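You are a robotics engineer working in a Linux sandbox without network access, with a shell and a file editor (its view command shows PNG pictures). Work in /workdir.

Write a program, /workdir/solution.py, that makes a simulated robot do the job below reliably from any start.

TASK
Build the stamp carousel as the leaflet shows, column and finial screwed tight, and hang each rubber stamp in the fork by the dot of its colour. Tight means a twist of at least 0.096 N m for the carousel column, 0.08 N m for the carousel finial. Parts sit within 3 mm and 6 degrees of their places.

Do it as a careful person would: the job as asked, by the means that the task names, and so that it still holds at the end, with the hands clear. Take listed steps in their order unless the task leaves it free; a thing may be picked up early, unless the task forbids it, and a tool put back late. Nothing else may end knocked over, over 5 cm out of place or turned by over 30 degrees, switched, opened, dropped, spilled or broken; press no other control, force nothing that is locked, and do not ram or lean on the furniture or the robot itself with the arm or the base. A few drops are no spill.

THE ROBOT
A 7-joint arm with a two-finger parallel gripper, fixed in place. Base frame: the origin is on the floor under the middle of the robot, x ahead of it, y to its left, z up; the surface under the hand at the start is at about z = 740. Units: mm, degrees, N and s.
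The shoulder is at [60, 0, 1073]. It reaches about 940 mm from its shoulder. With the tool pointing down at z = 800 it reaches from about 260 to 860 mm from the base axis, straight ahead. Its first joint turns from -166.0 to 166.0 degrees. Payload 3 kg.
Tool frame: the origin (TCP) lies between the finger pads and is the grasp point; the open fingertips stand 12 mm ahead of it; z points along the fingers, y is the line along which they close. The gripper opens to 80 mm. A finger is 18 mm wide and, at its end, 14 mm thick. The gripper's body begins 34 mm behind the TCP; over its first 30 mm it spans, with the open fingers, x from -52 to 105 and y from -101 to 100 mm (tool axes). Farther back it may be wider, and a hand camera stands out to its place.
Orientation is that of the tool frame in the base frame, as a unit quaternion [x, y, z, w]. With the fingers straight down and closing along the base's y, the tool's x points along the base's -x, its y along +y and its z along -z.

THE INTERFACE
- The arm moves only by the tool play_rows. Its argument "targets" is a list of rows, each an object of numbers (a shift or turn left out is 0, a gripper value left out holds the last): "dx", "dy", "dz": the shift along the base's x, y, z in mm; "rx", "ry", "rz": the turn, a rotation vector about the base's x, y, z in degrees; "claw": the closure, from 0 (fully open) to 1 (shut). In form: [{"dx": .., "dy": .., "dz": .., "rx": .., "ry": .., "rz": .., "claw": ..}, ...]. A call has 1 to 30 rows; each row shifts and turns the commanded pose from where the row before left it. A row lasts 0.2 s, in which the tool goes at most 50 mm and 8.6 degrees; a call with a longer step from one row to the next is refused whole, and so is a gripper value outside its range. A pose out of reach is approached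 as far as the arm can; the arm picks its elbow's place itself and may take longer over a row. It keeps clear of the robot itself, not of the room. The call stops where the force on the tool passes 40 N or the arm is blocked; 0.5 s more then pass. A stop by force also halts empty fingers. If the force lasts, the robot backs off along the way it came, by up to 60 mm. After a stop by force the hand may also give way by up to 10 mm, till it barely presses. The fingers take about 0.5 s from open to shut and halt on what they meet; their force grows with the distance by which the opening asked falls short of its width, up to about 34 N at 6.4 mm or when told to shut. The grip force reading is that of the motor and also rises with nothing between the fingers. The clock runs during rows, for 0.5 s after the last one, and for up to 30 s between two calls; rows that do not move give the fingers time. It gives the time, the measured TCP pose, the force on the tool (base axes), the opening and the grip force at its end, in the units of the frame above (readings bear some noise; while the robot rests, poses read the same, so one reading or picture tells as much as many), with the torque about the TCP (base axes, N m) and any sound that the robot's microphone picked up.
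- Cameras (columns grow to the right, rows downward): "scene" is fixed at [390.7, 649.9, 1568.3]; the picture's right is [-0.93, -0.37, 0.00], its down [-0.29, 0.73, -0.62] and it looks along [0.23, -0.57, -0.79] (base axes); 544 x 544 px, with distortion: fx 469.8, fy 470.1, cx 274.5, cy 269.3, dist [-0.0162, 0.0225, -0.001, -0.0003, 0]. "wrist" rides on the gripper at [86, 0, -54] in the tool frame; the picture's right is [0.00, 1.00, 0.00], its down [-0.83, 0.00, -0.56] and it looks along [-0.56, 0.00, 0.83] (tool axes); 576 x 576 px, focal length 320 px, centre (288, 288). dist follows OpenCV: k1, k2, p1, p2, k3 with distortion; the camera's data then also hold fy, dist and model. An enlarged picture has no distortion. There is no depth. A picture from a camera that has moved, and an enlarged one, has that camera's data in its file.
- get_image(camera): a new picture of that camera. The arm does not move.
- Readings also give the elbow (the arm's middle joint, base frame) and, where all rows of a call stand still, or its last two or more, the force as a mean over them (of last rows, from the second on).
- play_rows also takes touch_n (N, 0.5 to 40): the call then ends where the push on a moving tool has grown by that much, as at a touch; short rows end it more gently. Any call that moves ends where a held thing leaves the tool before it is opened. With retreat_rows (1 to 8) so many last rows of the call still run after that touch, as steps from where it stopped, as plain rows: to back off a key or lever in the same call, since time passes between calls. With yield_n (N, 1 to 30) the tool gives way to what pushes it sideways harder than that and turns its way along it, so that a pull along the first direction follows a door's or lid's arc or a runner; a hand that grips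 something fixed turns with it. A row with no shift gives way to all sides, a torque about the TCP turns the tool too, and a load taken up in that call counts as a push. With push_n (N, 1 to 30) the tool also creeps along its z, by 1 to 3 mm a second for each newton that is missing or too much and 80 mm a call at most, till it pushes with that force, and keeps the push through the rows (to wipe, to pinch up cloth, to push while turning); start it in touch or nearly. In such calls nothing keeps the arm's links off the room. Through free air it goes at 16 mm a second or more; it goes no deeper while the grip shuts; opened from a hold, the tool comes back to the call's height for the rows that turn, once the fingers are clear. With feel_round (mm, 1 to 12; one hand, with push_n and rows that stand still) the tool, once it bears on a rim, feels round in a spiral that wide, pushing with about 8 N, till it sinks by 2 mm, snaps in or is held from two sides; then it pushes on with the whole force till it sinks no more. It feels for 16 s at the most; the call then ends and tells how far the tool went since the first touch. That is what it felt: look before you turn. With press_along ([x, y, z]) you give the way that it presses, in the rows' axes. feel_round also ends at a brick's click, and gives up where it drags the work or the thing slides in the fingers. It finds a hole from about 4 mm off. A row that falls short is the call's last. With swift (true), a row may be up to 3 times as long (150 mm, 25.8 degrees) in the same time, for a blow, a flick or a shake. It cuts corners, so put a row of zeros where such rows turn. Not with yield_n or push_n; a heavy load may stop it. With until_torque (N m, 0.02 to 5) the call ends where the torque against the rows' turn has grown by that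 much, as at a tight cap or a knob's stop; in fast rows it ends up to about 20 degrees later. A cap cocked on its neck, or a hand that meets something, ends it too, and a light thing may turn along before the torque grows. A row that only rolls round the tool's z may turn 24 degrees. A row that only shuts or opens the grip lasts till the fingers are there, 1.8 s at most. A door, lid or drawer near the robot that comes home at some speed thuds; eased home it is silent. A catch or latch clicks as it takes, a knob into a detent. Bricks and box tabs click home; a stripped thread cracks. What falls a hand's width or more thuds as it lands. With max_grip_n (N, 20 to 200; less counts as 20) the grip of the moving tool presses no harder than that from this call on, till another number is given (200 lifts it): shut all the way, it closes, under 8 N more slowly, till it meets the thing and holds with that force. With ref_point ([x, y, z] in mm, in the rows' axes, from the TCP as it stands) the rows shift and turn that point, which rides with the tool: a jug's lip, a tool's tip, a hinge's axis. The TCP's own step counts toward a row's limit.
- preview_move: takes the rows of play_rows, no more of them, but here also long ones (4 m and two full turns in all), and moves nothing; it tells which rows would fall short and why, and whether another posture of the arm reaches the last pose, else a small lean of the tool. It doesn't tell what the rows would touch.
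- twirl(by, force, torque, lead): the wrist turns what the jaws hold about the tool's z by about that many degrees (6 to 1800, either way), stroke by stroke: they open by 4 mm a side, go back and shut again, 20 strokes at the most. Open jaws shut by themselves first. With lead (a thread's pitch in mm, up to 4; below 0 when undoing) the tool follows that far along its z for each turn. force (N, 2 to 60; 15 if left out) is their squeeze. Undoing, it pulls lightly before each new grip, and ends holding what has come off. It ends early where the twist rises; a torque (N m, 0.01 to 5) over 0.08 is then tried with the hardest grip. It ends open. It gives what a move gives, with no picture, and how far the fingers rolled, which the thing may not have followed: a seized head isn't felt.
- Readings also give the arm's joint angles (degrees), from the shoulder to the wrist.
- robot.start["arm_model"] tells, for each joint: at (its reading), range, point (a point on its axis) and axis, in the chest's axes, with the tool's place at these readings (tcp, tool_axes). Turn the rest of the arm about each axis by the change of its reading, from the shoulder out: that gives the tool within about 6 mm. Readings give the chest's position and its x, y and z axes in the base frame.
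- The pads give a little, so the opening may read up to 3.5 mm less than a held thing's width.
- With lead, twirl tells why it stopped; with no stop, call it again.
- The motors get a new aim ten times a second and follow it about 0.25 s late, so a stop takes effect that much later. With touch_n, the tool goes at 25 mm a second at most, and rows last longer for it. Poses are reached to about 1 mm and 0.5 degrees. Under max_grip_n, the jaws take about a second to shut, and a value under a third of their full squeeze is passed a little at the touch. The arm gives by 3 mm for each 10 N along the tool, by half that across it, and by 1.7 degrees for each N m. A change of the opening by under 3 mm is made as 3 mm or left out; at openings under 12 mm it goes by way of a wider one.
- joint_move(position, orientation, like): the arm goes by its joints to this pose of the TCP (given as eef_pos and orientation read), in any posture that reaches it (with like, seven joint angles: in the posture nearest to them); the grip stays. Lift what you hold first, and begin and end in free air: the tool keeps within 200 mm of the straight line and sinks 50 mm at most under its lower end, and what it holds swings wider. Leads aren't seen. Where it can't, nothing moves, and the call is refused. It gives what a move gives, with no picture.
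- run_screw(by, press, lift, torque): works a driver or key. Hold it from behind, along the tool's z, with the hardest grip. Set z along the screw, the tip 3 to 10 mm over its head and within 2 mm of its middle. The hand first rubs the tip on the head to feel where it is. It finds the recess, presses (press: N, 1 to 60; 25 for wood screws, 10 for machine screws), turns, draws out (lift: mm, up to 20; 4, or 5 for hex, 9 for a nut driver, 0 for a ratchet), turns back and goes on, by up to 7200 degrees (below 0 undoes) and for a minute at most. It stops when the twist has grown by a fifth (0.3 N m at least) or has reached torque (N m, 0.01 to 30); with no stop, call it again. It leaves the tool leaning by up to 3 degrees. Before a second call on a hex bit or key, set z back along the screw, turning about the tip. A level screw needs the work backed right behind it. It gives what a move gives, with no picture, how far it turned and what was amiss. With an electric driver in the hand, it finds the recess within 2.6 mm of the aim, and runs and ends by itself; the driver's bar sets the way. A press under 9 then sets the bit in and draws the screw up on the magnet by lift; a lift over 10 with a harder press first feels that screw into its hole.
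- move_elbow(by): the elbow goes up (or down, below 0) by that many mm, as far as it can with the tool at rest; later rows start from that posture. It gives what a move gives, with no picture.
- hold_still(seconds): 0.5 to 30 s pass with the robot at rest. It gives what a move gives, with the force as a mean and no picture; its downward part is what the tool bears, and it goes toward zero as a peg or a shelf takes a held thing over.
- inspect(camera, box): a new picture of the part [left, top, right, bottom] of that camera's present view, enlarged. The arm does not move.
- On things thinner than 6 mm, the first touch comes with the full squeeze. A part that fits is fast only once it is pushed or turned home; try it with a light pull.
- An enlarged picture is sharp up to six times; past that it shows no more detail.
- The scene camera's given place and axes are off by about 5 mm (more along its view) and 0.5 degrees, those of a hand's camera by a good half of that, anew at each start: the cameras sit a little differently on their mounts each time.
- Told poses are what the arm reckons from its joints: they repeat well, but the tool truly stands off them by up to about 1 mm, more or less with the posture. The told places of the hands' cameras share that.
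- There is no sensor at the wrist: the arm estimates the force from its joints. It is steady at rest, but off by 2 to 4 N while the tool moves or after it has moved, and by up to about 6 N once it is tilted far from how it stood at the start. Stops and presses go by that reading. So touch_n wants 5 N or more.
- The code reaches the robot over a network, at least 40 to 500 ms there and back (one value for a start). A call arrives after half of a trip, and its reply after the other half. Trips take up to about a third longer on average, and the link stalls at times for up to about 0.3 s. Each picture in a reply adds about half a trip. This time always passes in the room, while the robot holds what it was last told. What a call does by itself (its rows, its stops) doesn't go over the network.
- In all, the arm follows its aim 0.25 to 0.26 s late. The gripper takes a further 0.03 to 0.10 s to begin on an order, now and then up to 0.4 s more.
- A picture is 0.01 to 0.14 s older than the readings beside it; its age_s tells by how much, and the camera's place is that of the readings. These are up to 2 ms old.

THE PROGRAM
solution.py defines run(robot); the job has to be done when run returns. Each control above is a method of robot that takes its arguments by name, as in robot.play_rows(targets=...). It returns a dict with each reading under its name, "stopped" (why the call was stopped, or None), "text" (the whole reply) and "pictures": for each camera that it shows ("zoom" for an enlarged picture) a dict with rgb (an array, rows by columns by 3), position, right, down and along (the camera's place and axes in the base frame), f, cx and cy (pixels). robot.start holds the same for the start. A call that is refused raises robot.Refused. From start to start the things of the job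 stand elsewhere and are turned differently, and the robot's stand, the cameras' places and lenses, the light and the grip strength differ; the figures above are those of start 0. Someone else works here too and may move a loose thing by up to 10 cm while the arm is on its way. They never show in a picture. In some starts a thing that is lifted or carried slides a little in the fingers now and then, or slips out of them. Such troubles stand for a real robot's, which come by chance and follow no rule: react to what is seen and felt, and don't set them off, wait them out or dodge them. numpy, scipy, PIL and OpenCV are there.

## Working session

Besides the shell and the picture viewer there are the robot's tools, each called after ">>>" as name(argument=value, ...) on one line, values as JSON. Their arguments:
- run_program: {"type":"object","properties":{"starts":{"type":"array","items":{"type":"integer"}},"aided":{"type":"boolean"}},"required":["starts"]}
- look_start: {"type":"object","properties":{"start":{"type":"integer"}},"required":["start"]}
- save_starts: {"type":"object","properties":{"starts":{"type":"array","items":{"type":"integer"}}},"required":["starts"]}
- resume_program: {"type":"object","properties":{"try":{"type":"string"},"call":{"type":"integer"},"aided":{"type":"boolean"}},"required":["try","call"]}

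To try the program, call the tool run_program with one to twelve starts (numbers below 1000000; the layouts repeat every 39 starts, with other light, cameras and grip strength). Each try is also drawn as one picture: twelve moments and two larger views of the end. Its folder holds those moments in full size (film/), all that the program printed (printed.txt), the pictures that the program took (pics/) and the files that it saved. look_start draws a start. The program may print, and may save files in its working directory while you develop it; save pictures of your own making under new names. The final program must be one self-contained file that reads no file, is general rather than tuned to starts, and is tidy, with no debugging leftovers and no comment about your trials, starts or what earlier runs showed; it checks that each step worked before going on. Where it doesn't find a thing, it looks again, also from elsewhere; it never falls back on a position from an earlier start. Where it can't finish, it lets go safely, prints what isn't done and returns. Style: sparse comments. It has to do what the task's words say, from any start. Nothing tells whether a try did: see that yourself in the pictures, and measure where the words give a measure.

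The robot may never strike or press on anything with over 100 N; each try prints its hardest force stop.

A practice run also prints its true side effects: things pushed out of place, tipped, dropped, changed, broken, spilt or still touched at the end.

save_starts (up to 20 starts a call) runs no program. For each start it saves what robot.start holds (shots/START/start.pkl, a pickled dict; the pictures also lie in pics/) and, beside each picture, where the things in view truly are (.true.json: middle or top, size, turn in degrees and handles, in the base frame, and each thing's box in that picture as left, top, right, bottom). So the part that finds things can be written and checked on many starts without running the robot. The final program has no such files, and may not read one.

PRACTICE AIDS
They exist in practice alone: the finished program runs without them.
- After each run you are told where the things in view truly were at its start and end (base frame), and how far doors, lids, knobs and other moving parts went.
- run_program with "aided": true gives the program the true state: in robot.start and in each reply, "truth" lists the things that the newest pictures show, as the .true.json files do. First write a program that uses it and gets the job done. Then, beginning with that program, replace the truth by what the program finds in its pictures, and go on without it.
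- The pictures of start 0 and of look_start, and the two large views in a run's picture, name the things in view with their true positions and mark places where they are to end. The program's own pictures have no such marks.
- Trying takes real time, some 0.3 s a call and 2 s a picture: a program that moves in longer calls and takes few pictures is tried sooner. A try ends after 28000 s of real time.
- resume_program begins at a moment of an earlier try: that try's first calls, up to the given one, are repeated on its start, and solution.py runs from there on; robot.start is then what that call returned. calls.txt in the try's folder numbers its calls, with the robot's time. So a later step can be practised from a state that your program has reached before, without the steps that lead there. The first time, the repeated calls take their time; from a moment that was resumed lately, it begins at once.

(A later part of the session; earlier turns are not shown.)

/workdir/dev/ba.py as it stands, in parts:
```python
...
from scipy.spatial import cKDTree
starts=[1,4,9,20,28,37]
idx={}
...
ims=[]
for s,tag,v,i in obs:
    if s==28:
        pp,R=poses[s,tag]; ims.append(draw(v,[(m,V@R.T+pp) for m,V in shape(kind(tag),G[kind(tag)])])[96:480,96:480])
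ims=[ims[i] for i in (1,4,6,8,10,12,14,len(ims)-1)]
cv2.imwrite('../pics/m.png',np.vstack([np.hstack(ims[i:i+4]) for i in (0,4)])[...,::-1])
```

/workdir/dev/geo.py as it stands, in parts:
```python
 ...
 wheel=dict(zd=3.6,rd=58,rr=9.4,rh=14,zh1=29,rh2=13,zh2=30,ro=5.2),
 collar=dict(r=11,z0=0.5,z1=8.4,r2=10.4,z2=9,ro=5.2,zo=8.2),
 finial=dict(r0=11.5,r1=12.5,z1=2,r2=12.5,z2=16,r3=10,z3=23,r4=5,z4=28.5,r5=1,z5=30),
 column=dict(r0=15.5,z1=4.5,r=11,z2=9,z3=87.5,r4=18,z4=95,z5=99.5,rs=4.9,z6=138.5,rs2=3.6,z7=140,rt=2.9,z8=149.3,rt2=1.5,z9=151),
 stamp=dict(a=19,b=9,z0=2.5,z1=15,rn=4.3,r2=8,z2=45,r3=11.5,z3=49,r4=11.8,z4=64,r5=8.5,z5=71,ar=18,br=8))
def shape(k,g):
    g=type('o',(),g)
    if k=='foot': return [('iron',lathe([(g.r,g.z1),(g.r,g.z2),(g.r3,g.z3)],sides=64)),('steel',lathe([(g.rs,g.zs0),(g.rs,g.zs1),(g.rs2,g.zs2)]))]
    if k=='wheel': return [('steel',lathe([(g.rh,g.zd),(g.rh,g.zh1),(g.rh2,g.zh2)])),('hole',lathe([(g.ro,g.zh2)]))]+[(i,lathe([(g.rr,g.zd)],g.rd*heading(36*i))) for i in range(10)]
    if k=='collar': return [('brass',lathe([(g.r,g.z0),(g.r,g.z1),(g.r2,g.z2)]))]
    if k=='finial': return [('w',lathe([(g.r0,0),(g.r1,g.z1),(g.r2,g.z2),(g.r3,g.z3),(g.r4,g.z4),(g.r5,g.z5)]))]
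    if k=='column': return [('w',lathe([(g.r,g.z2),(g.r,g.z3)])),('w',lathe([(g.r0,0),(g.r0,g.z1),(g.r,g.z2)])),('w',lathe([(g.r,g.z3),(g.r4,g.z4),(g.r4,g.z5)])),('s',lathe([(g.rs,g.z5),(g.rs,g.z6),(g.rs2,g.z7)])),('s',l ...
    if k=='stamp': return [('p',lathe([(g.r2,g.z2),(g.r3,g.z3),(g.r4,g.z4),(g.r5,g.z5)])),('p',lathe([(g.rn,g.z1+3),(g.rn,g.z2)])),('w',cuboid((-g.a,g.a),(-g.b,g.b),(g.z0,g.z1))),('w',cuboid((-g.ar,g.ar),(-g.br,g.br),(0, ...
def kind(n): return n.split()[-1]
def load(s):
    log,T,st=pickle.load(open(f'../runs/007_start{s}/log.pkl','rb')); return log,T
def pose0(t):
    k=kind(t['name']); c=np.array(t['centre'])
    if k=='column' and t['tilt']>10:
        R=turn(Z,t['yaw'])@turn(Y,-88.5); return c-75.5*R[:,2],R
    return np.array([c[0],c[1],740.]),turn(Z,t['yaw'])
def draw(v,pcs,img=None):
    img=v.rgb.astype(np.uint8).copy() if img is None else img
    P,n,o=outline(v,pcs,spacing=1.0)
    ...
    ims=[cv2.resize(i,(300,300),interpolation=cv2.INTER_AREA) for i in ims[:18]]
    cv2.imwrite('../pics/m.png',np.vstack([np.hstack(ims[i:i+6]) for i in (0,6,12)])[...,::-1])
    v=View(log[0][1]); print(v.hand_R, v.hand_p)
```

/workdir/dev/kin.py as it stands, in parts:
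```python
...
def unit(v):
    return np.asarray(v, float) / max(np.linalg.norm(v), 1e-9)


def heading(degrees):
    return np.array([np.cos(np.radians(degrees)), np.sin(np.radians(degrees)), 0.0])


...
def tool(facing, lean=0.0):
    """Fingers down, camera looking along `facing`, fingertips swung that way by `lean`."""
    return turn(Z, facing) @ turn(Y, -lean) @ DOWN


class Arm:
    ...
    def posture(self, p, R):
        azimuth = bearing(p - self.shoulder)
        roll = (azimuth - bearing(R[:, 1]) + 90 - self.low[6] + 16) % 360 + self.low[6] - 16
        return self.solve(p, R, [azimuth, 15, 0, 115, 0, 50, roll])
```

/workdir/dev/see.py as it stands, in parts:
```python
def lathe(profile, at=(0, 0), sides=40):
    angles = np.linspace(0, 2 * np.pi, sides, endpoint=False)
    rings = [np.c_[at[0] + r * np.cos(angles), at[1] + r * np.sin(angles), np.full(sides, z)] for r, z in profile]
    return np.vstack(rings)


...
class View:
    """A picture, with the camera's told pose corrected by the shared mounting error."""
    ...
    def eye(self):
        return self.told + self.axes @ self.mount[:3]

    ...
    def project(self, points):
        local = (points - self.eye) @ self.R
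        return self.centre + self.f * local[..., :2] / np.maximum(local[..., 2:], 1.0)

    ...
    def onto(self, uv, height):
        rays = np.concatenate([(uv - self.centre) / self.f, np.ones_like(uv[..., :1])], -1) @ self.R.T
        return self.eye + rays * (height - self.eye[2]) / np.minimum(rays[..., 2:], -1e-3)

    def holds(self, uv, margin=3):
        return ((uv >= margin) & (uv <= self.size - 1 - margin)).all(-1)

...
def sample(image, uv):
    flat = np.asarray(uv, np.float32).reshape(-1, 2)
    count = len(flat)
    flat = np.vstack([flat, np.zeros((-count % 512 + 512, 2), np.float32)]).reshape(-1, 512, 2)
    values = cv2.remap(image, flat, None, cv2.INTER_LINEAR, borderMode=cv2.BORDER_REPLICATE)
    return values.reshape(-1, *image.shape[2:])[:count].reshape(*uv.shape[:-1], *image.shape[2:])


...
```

View /workdir/pics/m.png

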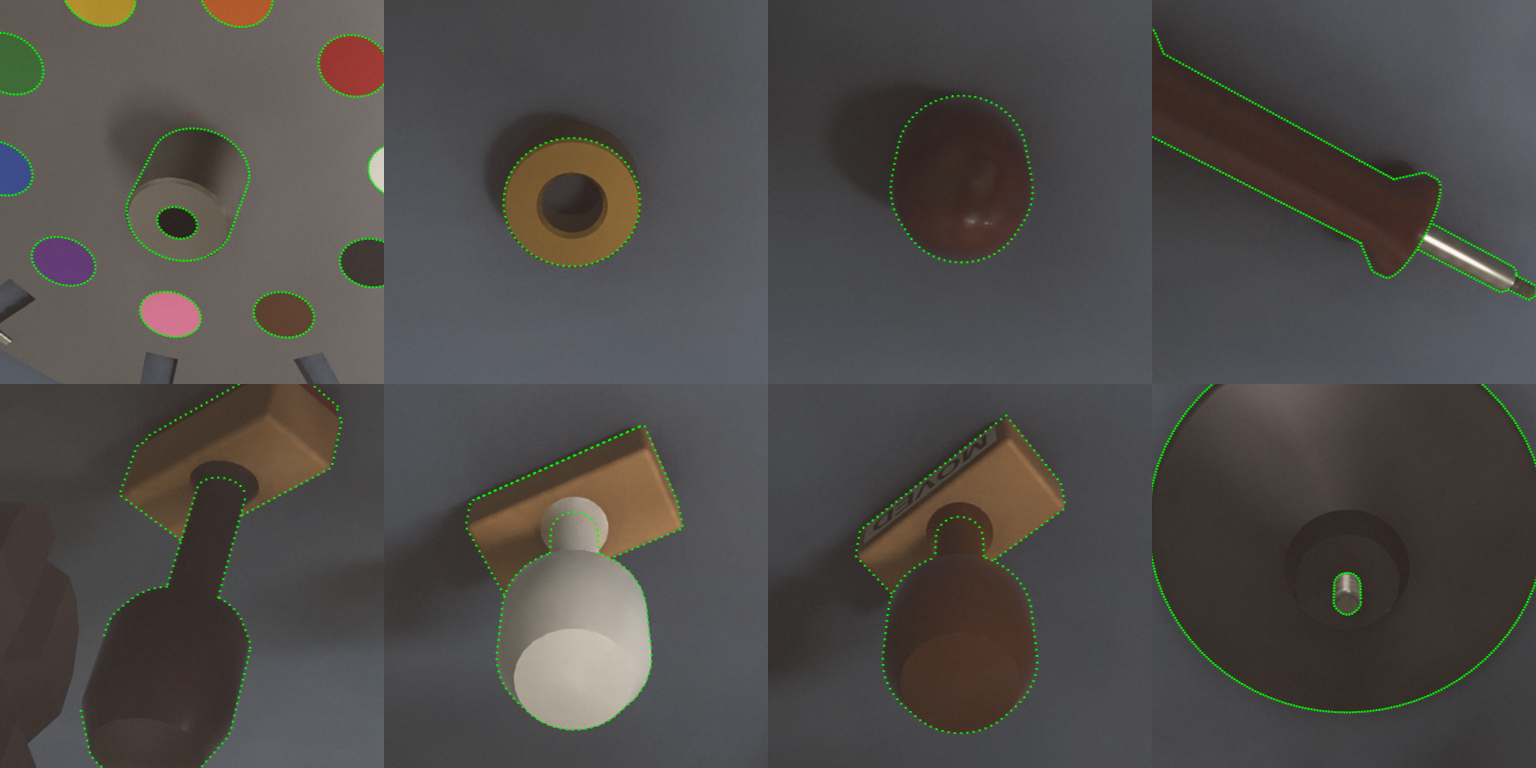

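```bash
cd /workdir/dev; python3 - <<'E'
import re
s=open('geo.py').read()
s=s.replace("collar=dict(r=11,z0=0.5,z1=8.4,r2=10.4,z2=9,ro=5.2,zo=8.2)","collar=dict(r=11.5,z1=8.2,r2=10.8,z2=9,ro=5.3,zo=8.2)")
s=s.replace("[('brass',lathe([(g.r,g.z0),(g.r,g.z1),(g.r2,g.z2)]))]","[('brass',lathe([(g.r,g.z1),(g.r2,g.z2)])),('hole',lathe([(g.ro,g.zo)]))]")
s=s.replace("(g.r5,g.z5)])),('p',lathe([(g.rn,g.z1+3),(g.rn,g.z2)]))","(g.r5,g.z5),(.5,g.z6)])),('p',lathe([(g.rn,g.z1+3),(g.rn,g.z2)])),('p',lathe([(g.rf,g.z1),(g.rn,g.z1+3)]))").replace("ar=18,br=8","ar=18,br=8,rf=7,z6=71.5")
s=s.replace("def load(s):\n","""def load(s):
    if s==0:
        import json
        T={t['name']:t for t in json.load(open('../shots/0/pics/000_scene.true.json'))['things']}; log=[]
        for n,tag in [(10,'wheel'),(15,'wheel'),(17,'wheel'),(24,'carousel foot'),(26,'carousel foot'),(31,'brass collar'),(34,'carousel finial'),(39,'carousel column'),(41,'carousel column'),(43,'carousel column'),(47,'yellow rubber stamp'),(46,'yellow rubber stamp'),(51,'green rubber stamp'),(38,'green rubber stamp')]:
            k='zoom' if n not in (46,51,38) else 'wrist'
            p=json.load(open(f'../runs/005_start0/pics/{n:03d}_{k}.json')); p['rgb']=cv2.imread(f'../runs/005_start0/pics/{n:03d}_{k}.png')[...,::-1]; log.append((tag,p))
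        return log,T
""")
open('geo.py','w').write(s)
s=open('ba.py').read().replace("starts=[1,","starts=[0,1,").replace("if s==28","if s==0").replace("(1,4,6,8,10,12,14,len(ims)-1)","(4,5,6,10,0,1,2,3)").replace("[96:480,96:480]","").replace("np.vstack([np.hstack(ims[i:i+4]) for i in (0,4)])","cv2.resize(np.hstack(ims[:4]),(1600,400),interpolation=cv2.INTER_AREA)")
open('ba.py','w').write(s)
E
python3 ba.py | head -9
cat > col.py <<'E'
exec(open('geo.py').read().split("if __name__")[0])
import json,collections
G,poses,mounts=pickle.load(open('ba.pkl','rb'))
st=collections.defaultdict(list)
def feats(v):
    L=np.log(v.rgb+4); F=np.dstack([L.mean(2),L[...,0]-L[...,2],L[...,1]-(L[...,0]+L[...,2])/2]); return F
for s in [1,4,9,20,28,37]:
    log,T=load(s)
    for tag,p in log:
        if tag!='survey': continue
        v=View(p,mounts[s],80); F=feats(v); top=F[:370].reshape(-1,3); tb=np.median(top[top[:,1]<np.percentile(top[:,1],60)],0)
        st['tab'].append(tb)
        for n,t in T.items():
            k=kind(n)
            if k=='leaflet': continue
            pp,R=pose0(t)
            pts={'stamp':[(n.split()[0],(0,0,58)),('block',(14,0,15))],'collar':[('collar',(8.5,0,9)),('collar',(-8.5,0,9))],'finial':[('finial',(0,0,15))],'column':[('column',(0,0,30)),('column',(0,0,70)),('spindle',(0,0,120))],'foot':[('foot',(40,0,10)),('foot',(-40,0,10))],'wheel':[('wheel',(35,0,4)),('wheel',(-35,0,4))]}[k]
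            if k=='wheel': pts+=[('dot%d'%i,58*heading(18+36*i)+4*Z) for i in range(10)]
            if k=='stamp': pts+=[('near',(30,25,0))]
            for m,q in pts:
                uv=v.project(R@q+pp)
                if v.holds(uv,6) and uv[1]<375: st[m].append(np.median(sample(F,uv+np.array([[i,j] for i in(-1,0,1) for j in (-1,0,1)])*(2 if k=='stamp' and m!='block' else .5)),0)-tb)
for k,x in st.items(): x=np.array(x); print(f'{k:8s}',len(x),np.median(x,0),np.percentile(x,5,0),np.percentile(x,95,0))
E
python3 col.py
```

```text
{'wheel': np.float32(0.96), 'foot': np.float32(0.86), 'collar': np.float32(0.87), 'finial': np.float32(0.67), 'column': np.float32(0.82), 'stamp': np.float32(0.9)}
foot {'r': 65.72, 'z1': 1.73, 'z2': 5.71, 'r3': 63.73, 'z3': 8.67, 'rs': 4.0, 'zs0': 27.99, 'zs1': 38.91, 'rs2': 2.8, 'zs2': 41.93}
wheel {'zd': 3.63, 'rd': 57.96, 'rr': 9.47, 'rh': 14.02, 'zh1': 27.27, 'rh2': 12.96, 'zh2': 29.48, 'ro': 5.28}
collar {'r': 11.89, 'z1': 7.64, 'r2': 11.69, 'z2': 8.21, 'ro': 5.34, 'zo': 7.71}
finial {'r0': 11.77, 'r1': 12.35, 'z1': 1.6, 'r2': 12.43, 'z2': 15.4, 'r3': 10.49, 'z3': 21.87, 'r4': 5.02, 'z4': 28.08, 'r5': 1.0, 'z5': 30.0}
column {'r0': 15.86, 'z1': 5.0, 'r': 11.34, 'z2': 9.97, 'z3': 87.59, 'r4': 17.84, 'z4': 95.8, 'z5': 99.86, 'rs': 4.86, 'z6': 138.31, 'rs2': 4.29, 'z7': 139.55, 'rt': 2.76, 'z8': 149.3, 'rt2': 1.54, 'z9': 150.55}
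stamp {'a': 18.76, 'b': 8.77, 'z0': 2.33, 'z1': 15.15, 'rn': 4.47, 'r2': 10.21, 'z2': 46.05, 'r3': 11.95, 'z3': 49.25, 'r4': 11.97, 'z4': 63.31, 'r5': 8.97, 'z5': 69.35, 'ar': 18.24, 'br': 6.82, 'rf': 6.45, 'z6': 71.5}
0 [-3.92  1.25  1.15  0.17  0.25  0.2 ] [0.12 0.08 0.1 ] [[-0.4, 0.2], [-1.8, -1.2], [-1.3, -1.2], [0.6, 0.1], [0.3, 0.2]]
   col [460.51  53.97 754.74] [-0.31  0.95  0.03]
tab      24 [ 4.7  -0.13 -0.01] [ 4.54 -0.16 -0.03] [ 4.82 -0.    0.01]
red      15 [-0.33  1.28 -0.46] [-0.49  1.1  -0.5 ] [-0.12  1.37 -0.41]
block    146 [-0.05  0.77  0.04] [-0.51  0.25 -0.12] [0.3  0.97 0.27]
near     151 [-0.21  0.04 -0.01] [-0.55 -0.01 -0.07] [0.01 0.31 0.  ]
orange   10 [-0.22  1.47  0.02] [-0.38  1.33 -0.02] [-0.03  1.6   0.06]
yellow   19 [0.17 1.53 0.5 ] [-0.16  1.44  0.45] [0.31 1.66 0.58]
green    16 [-0.33  0.19  0.58] [-0.48  0.16  0.5 ] [-0.09  0.26  0.66]
blue     14 [-0.16 -0.7  -0.16] [-0.36 -0.76 -0.17] [ 0.01 -0.55 -0.15]
purple   9 [-0.24 -0.02 -0.56] [-0.47 -0.04 -0.6 ] [-0.04  0.03 -0.46]
pink     12 [ 0.44  0.5  -0.37] [-0.01  0.47 -0.38] [ 0.52  0.54 -0.33]
brown    9 [-0.48  0.65 -0.06] [-0.69  0.62 -0.07] [-0.28  0.72 -0.04]
black    6 [-0.73  0.28 -0.04] [-0.79  0.25 -0.05] [-0.6   0.3  -0.03]
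white    16 [0.72 0.22 0.02] [0.36 0.2  0.02] [0.8  0.26 0.03]
foot     42 [-0.52  0.27 -0.01] [-0.72  0.23 -0.03] [-0.35  0.36  0.01]
column   37 [-0.35  0.62 -0.1 ] [-0.69  0.32 -0.15] [ 0.24  0.81 -0.05]
spindle  18 [0.27 0.23 0.02] [-0.36  0.14 -0.  ] [0.63 0.3  0.03]
finial   16 [-0.45  0.68 -0.12] [-0.62  0.56 -0.15] [-0.18  0.77 -0.1 ]
wheel    11 [-0.1   0.26  0.01] [-0.18  0.17 -0.01] [0.17 0.31 0.03]
dot0     3 [-0.21  0.19  0.66] [-0.23  0.18  0.6 ] [-0.16  0.21  0.68]
dot1     3 [-0.11 -0.77 -0.15] [-0.32 -0.8  -0.15] [-0.05 -0.28 -0.13]
dot6     6 [0.72 0.22 0.03] [0.69 0.17 0.01] [0.77 0.23 0.03]
dot7     7 [-0.26  1.4  -0.5 ] [-0.31  1.29 -0.5 ] [-0.16  1.43 -0.47]
dot8     7 [0.04 1.63 0.09] [-0.05  1.48  0.05] [0.11 1.73 0.12]
dot9     5 [0.24 1.6  0.57] [0.18 1.44 0.51] [0.29 1.65 0.61]
collar   28 [-0.04  0.88  0.14] [-0.21  0.72  0.08] [0.25 1.   0.19]
dot2     4 [-0.04 -0.06 -0.63] [-0.1  -0.07 -0.64] [ 0.   -0.05 -0.59]
dot3     5 [ 0.44  0.49 -0.37] [ 0.31  0.42 -0.38] [ 0.51  0.53 -0.34]
dot4     7 [-0.39  0.78 -0.04] [-0.44  0.64 -0.06] [-0.34  0.82 -0.02]
dot5     7 [-0.63  0.34 -0.03] [-0.68  0.28 -0.04] [-0.59  0.35 -0.02]
```

View /workdir/pics/m.png

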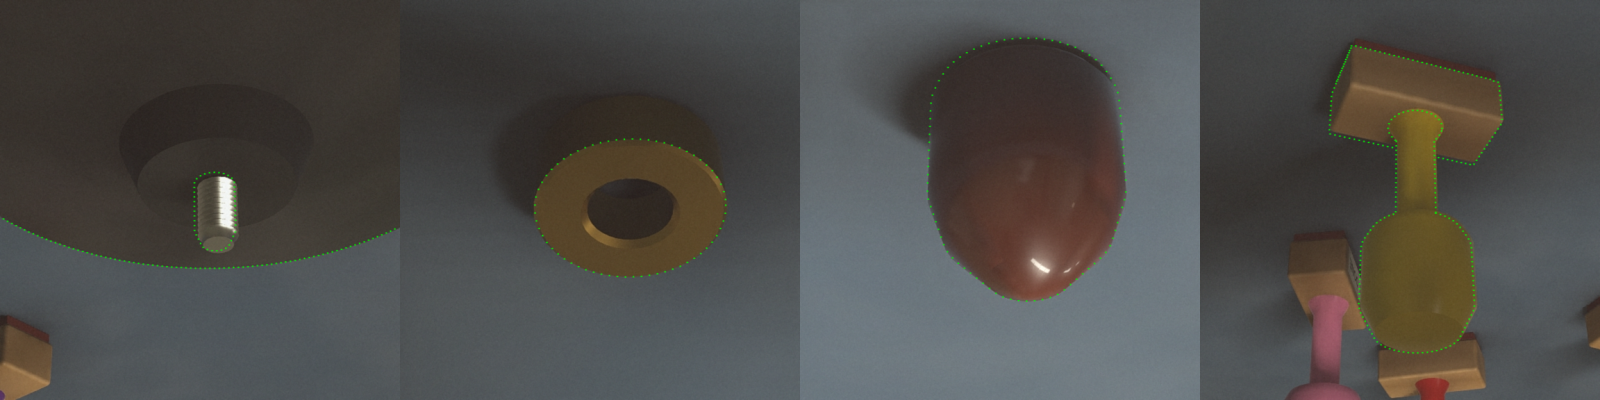

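```bash
cd /workdir/dev
cat > leaf.py <<'E'
exec(open('geo.py').read().split("if __name__")[0])
import json
for s in (1,3,7,10):
    d=pickle.load(open(f'../shots/{s}/start.pkl','rb')); v=View(d['pictures']['scene'])
    g=v.rgb.mean(2); m=((g>115)&(v.rgb[...,0]>v.rgb[...,2]+8)).astype(np.uint8); m=cv2.morphologyEx(m,cv2.MORPH_OPEN,np.ones((2,2)))
    cs,_=cv2.findContours(m,cv2.RETR_EXTERNAL,cv2.CHAIN_APPROX_NONE); cs=[c for c in cs if c[:,0,0].mean()<280 and c[:,0,1].mean()>90]; c=max(cs,key=cv2.contourArea)
    q=cv2.approxPolyDP(cv2.convexHull(c),6,True)[:,0].astype(float); print(s,q.tolist()); print(v.onto(q,742).round().tolist(),v.onto(q,1006).round().tolist())
E
python3 leaf.py
cat > exp.py <<'E'

def run(robot):
    arm=Arm(robot.start)
    a=robot.start['pictures']['scene']
    def jm(p,R):
        q=arm.posture(np.array(p,float),R)
        if q is None: print('no ik'); return False
        try: r=robot.joint_move(position=list(map(float,p)),orientation=Rotation.from_matrix(R).as_quat().tolist(),like=q.tolist())
        except robot.Refused as e: print(e); return False
        print(r['eef_pos'],r['orientation'],r['joint angles']); return True
    def zoom(P,half):
        d=np.array(P)-a['position']; z=d@a['along']; u=a['cx']+a['f']*(d@a['right'])/z; v=a['cy']+a['f']*(d@a['down'])/z; h=max(46,a['f']*half/z)
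        robot.inspect(camera='scene',box=[int(u-h),int(v-h),int(u+h),int(v+h)])
    p=np.array([600,50,1050.]); ray=unit(p-a['position']); h=unit(np.cross(ray,Z)); dn=np.cross(ray,h)
    jm([550,50,1100],tool(0))
    for y in (ray,h,-h):
        y=y if y is not ray else -ray
        R=np.array([np.cross(y,dn),y,dn]).T
        if jm(p,R): zoom(p-70*dn,130)
E
cat kin.py exp.py > ../solution.py
```

```text
1 [[229.0, 111.0], [269.0, 200.0], [172.0, 276.0], [129.0, 249.0], [114.0, 175.0]]
[[1430.0, -409.0, 742.0], [859.0, -121.0, 742.0], [786.0, 299.0, 742.0], [959.0, 331.0, 742.0], [1328.0, 180.0, 742.0]] [[995.0, -89.0, 1006.0], [597.0, 112.0, 1006.0], [547.0, 404.0, 1006.0], [667.0, 426.0, 1006.0], [924.0, 321.0, 1006.0]]
3 [[231.0, 117.0], [273.0, 223.0], [145.0, 306.0], [101.0, 267.0], [79.0, 183.0]]
[[1370.0, -381.0, 742.0], [811.0, -30.0, 742.0], [810.0, 392.0, 742.0], [997.0, 393.0, 742.0], [1377.0, 241.0, 742.0]] [[952.0, -24.0, 1006.0], [578.0, 210.0, 1006.0], [577.0, 494.0, 1006.0], [702.0, 494.0, 1006.0], [957.0, 392.0, 1006.0]]
7 [[196.0, 23.0], [253.0, 152.0], [116.0, 253.0], [57.0, 214.0], [26.0, 108.0]]
[[1446.0, -523.0, 742.0], [863.0, -86.0, 742.0], [869.0, 338.0, 742.0], [1055.0, 335.0, 742.0], [1456.0, 120.0, 742.0]] [[1013.0, -91.0, 1006.0], [627.0, 198.0, 1006.0], [631.0, 479.0, 1006.0], [754.0, 477.0, 1006.0], [1020.0, 335.0, 1006.0]]
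10 [[144.0, 17.0], [214.0, 101.0], [255.0, 210.0], [125.0, 285.0], [19.0, 272.0], [0.0, 239.0], [0.0, 65.0]]
[[2300.0, -1182.0, 742.0], [1287.0, -521.0, 742.0], [753.0, -24.0, 742.0], [840.0, 377.0, 742.0], [1082.0, 482.0, 742.0], [1230.0, 432.0, 742.0], [2319.0, -304.0, 742.0]] [[1553.0, -487.0, 1006.0], [891.0, -54.0, 1006.0], [542.0, 271.0, 1006.0], [598.0, 533.0, 1006.0], [757.0, 602.0, 1006.0], [853.0, 569.0, 1006.0], [1565.0, 87.0, 1006.0]]
```

>>> run_program(starts=[0])

```text
start 0: the program ran to its end; ended at 12 s after 7 calls; force stops 0; side effects: none; picture: runs/008_start0/film.png
truly, at the start (base frame, mm): carousel wheel middle [728.0, 353.0, 755.0], turned -93.0 degrees; brass collar middle [535.0, 286.0, 744.0], turned -84.0 degrees; red rubber stamp middle [589.0, -112.0, 776.0], turned 65.0 degrees; orange rubber stamp middle [718.0, -108.0, 776.0], turned 27.0 degrees; yellow rubber stamp middle [469.0, -22.0, 776.0], turned 31.0 degrees; green rubber stamp middle [519.0, 98.0, 776.0], turned -95.0 degrees; blue rubber stamp middle [612.0, -35.0, 776.0], turned 25.0 degrees; purple rubber stamp middle [795.0, 91.0, 776.0], turned -24.0 degrees; pink rubber stamp middle [519.0, -98.0, 776.0], turned 148.0 degrees; brown rubber stamp middle [747.0, -261.0, 776.0], turned -86.0 degrees; black rubber stamp middle [583.0, -251.0, 776.0], turned 90.0 degrees; white rubber stamp middle [642.0, -194.0, 776.0], turned -161.0 degrees; carousel column middle [437.0, 126.0, 757.0], turned -72.0 degrees; carousel finial middle [387.0, 407.0, 755.0], turned -166.0 degrees; carousel foot middle [660.0, 100.0, 761.0], turned -90.0 degrees
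truly, at the end (base frame, mm): carousel wheel middle [728.0, 353.0, 755.0], turned -93.0 degrees; brass collar middle [535.0, 286.0, 744.0], turned -84.0 degrees; red rubber stamp middle [589.0, -112.0, 776.0], turned 65.0 degrees; orange rubber stamp middle [718.0, -108.0, 776.0], turned 27.0 degrees; yellow rubber stamp middle [469.0, -22.0, 776.0], turned 31.0 degrees; green rubber stamp middle [519.0, 98.0, 776.0], turned -95.0 degrees; blue rubber stamp middle [612.0, -35.0, 776.0], turned 25.0 degrees; purple rubber stamp middle [795.0, 91.0, 776.0], turned -24.0 degrees; pink rubber stamp middle [519.0, -98.0, 776.0], turned 148.0 degrees; brown rubber stamp middle [747.0, -261.0, 776.0], turned -86.0 degrees; black rubber stamp middle [583.0, -251.0, 776.0], turned 90.0 degrees; white rubber stamp middle [642.0, -194.0, 776.0], turned -161.0 degrees; carousel column middle [437.0, 126.0, 757.0], turned -72.0 degrees; carousel finial middle [387.0, 407.0, 755.0], turned -166.0 degrees; carousel foot middle [660.0, 100.0, 761.0], turned -90.0 degrees; carousel leaflet middle [965.0, 77.0, 873.0], turned -89.0 degrees
[550.0, 50.2, 1100.6] [0.0, 1.0, -0.001, 0.0] [5.6, -10.7, 0.3, 126.2, 0.0, 64.5, 5.8]
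[599.9, 50.3, 1050.6] [-0.16, 0.928, 0.332, -0.056] [-7.1, 9.8, 0.7, 110.9, 35.2, 80.8, -38.4]
[599.8, 50.5, 1049.8] [0.768, -0.545, -0.273, -0.195] [-11.4, 9.7, 5.4, 111.2, 34.6, 80.2, -127.8]
[600.0, 50.5, 1049.9] [0.547, 0.767, 0.193, -0.274] [-3.1, 9.8, -3.4, 111.0, 35.7, 80.9, 51.6]
```

```bash
cd /workdir/dev; cat > hand.py <<'E'
exec(open('geo.py').read().split("if __name__")[0])
import json,glob
ims=[]
for f,(p,q),ax in zip(sorted(glob.glob('../runs/008_start0/pics/*zoom.png')),[([599.9, 50.3, 1050.6],[-0.16, 0.928, 0.332, -0.056]),([599.8, 50.5, 1049.8],[0.768, -0.545, -0.273, -0.195])],(0,1)):
    c=json.load(open(f[:-3]+'json')); c['rgb']=cv2.imread(f)[...,::-1]; v=View(c); R=Rotation.from_quat(q).as_matrix(); im=cv2.resize(cv2.imread(f),None,fx=1.4,fy=1.4)
    e=np.eye(3)[ax]
    for a in range(-120,121,20):
        u=(v.project(np.array([a*e+20*Z,a*e-200*Z])@R.T+p)*1.4).astype(int); cv2.line(im,u[0],u[1],(0,255,0) if a else (0,0,255),1); cv2.putText(im,str(a),u[0]+[-12,14],0,.4,(0,255,255))
    for z in range(20,-201,-20):
        u=(v.project(np.array([-120*e+z*Z,120*e+z*Z])@R.T+p)*1.4).astype(int); cv2.line(im,u[0],u[1],(0,255,0) if z else (0,0,255),1); cv2.putText(im,str(z),u[1],0,.4,(0,255,255))
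    ims.append(im)
cv2.imwrite('../pics/m.png',np.hstack(ims))
E
python3 hand.py
```

```text
(no output)
```

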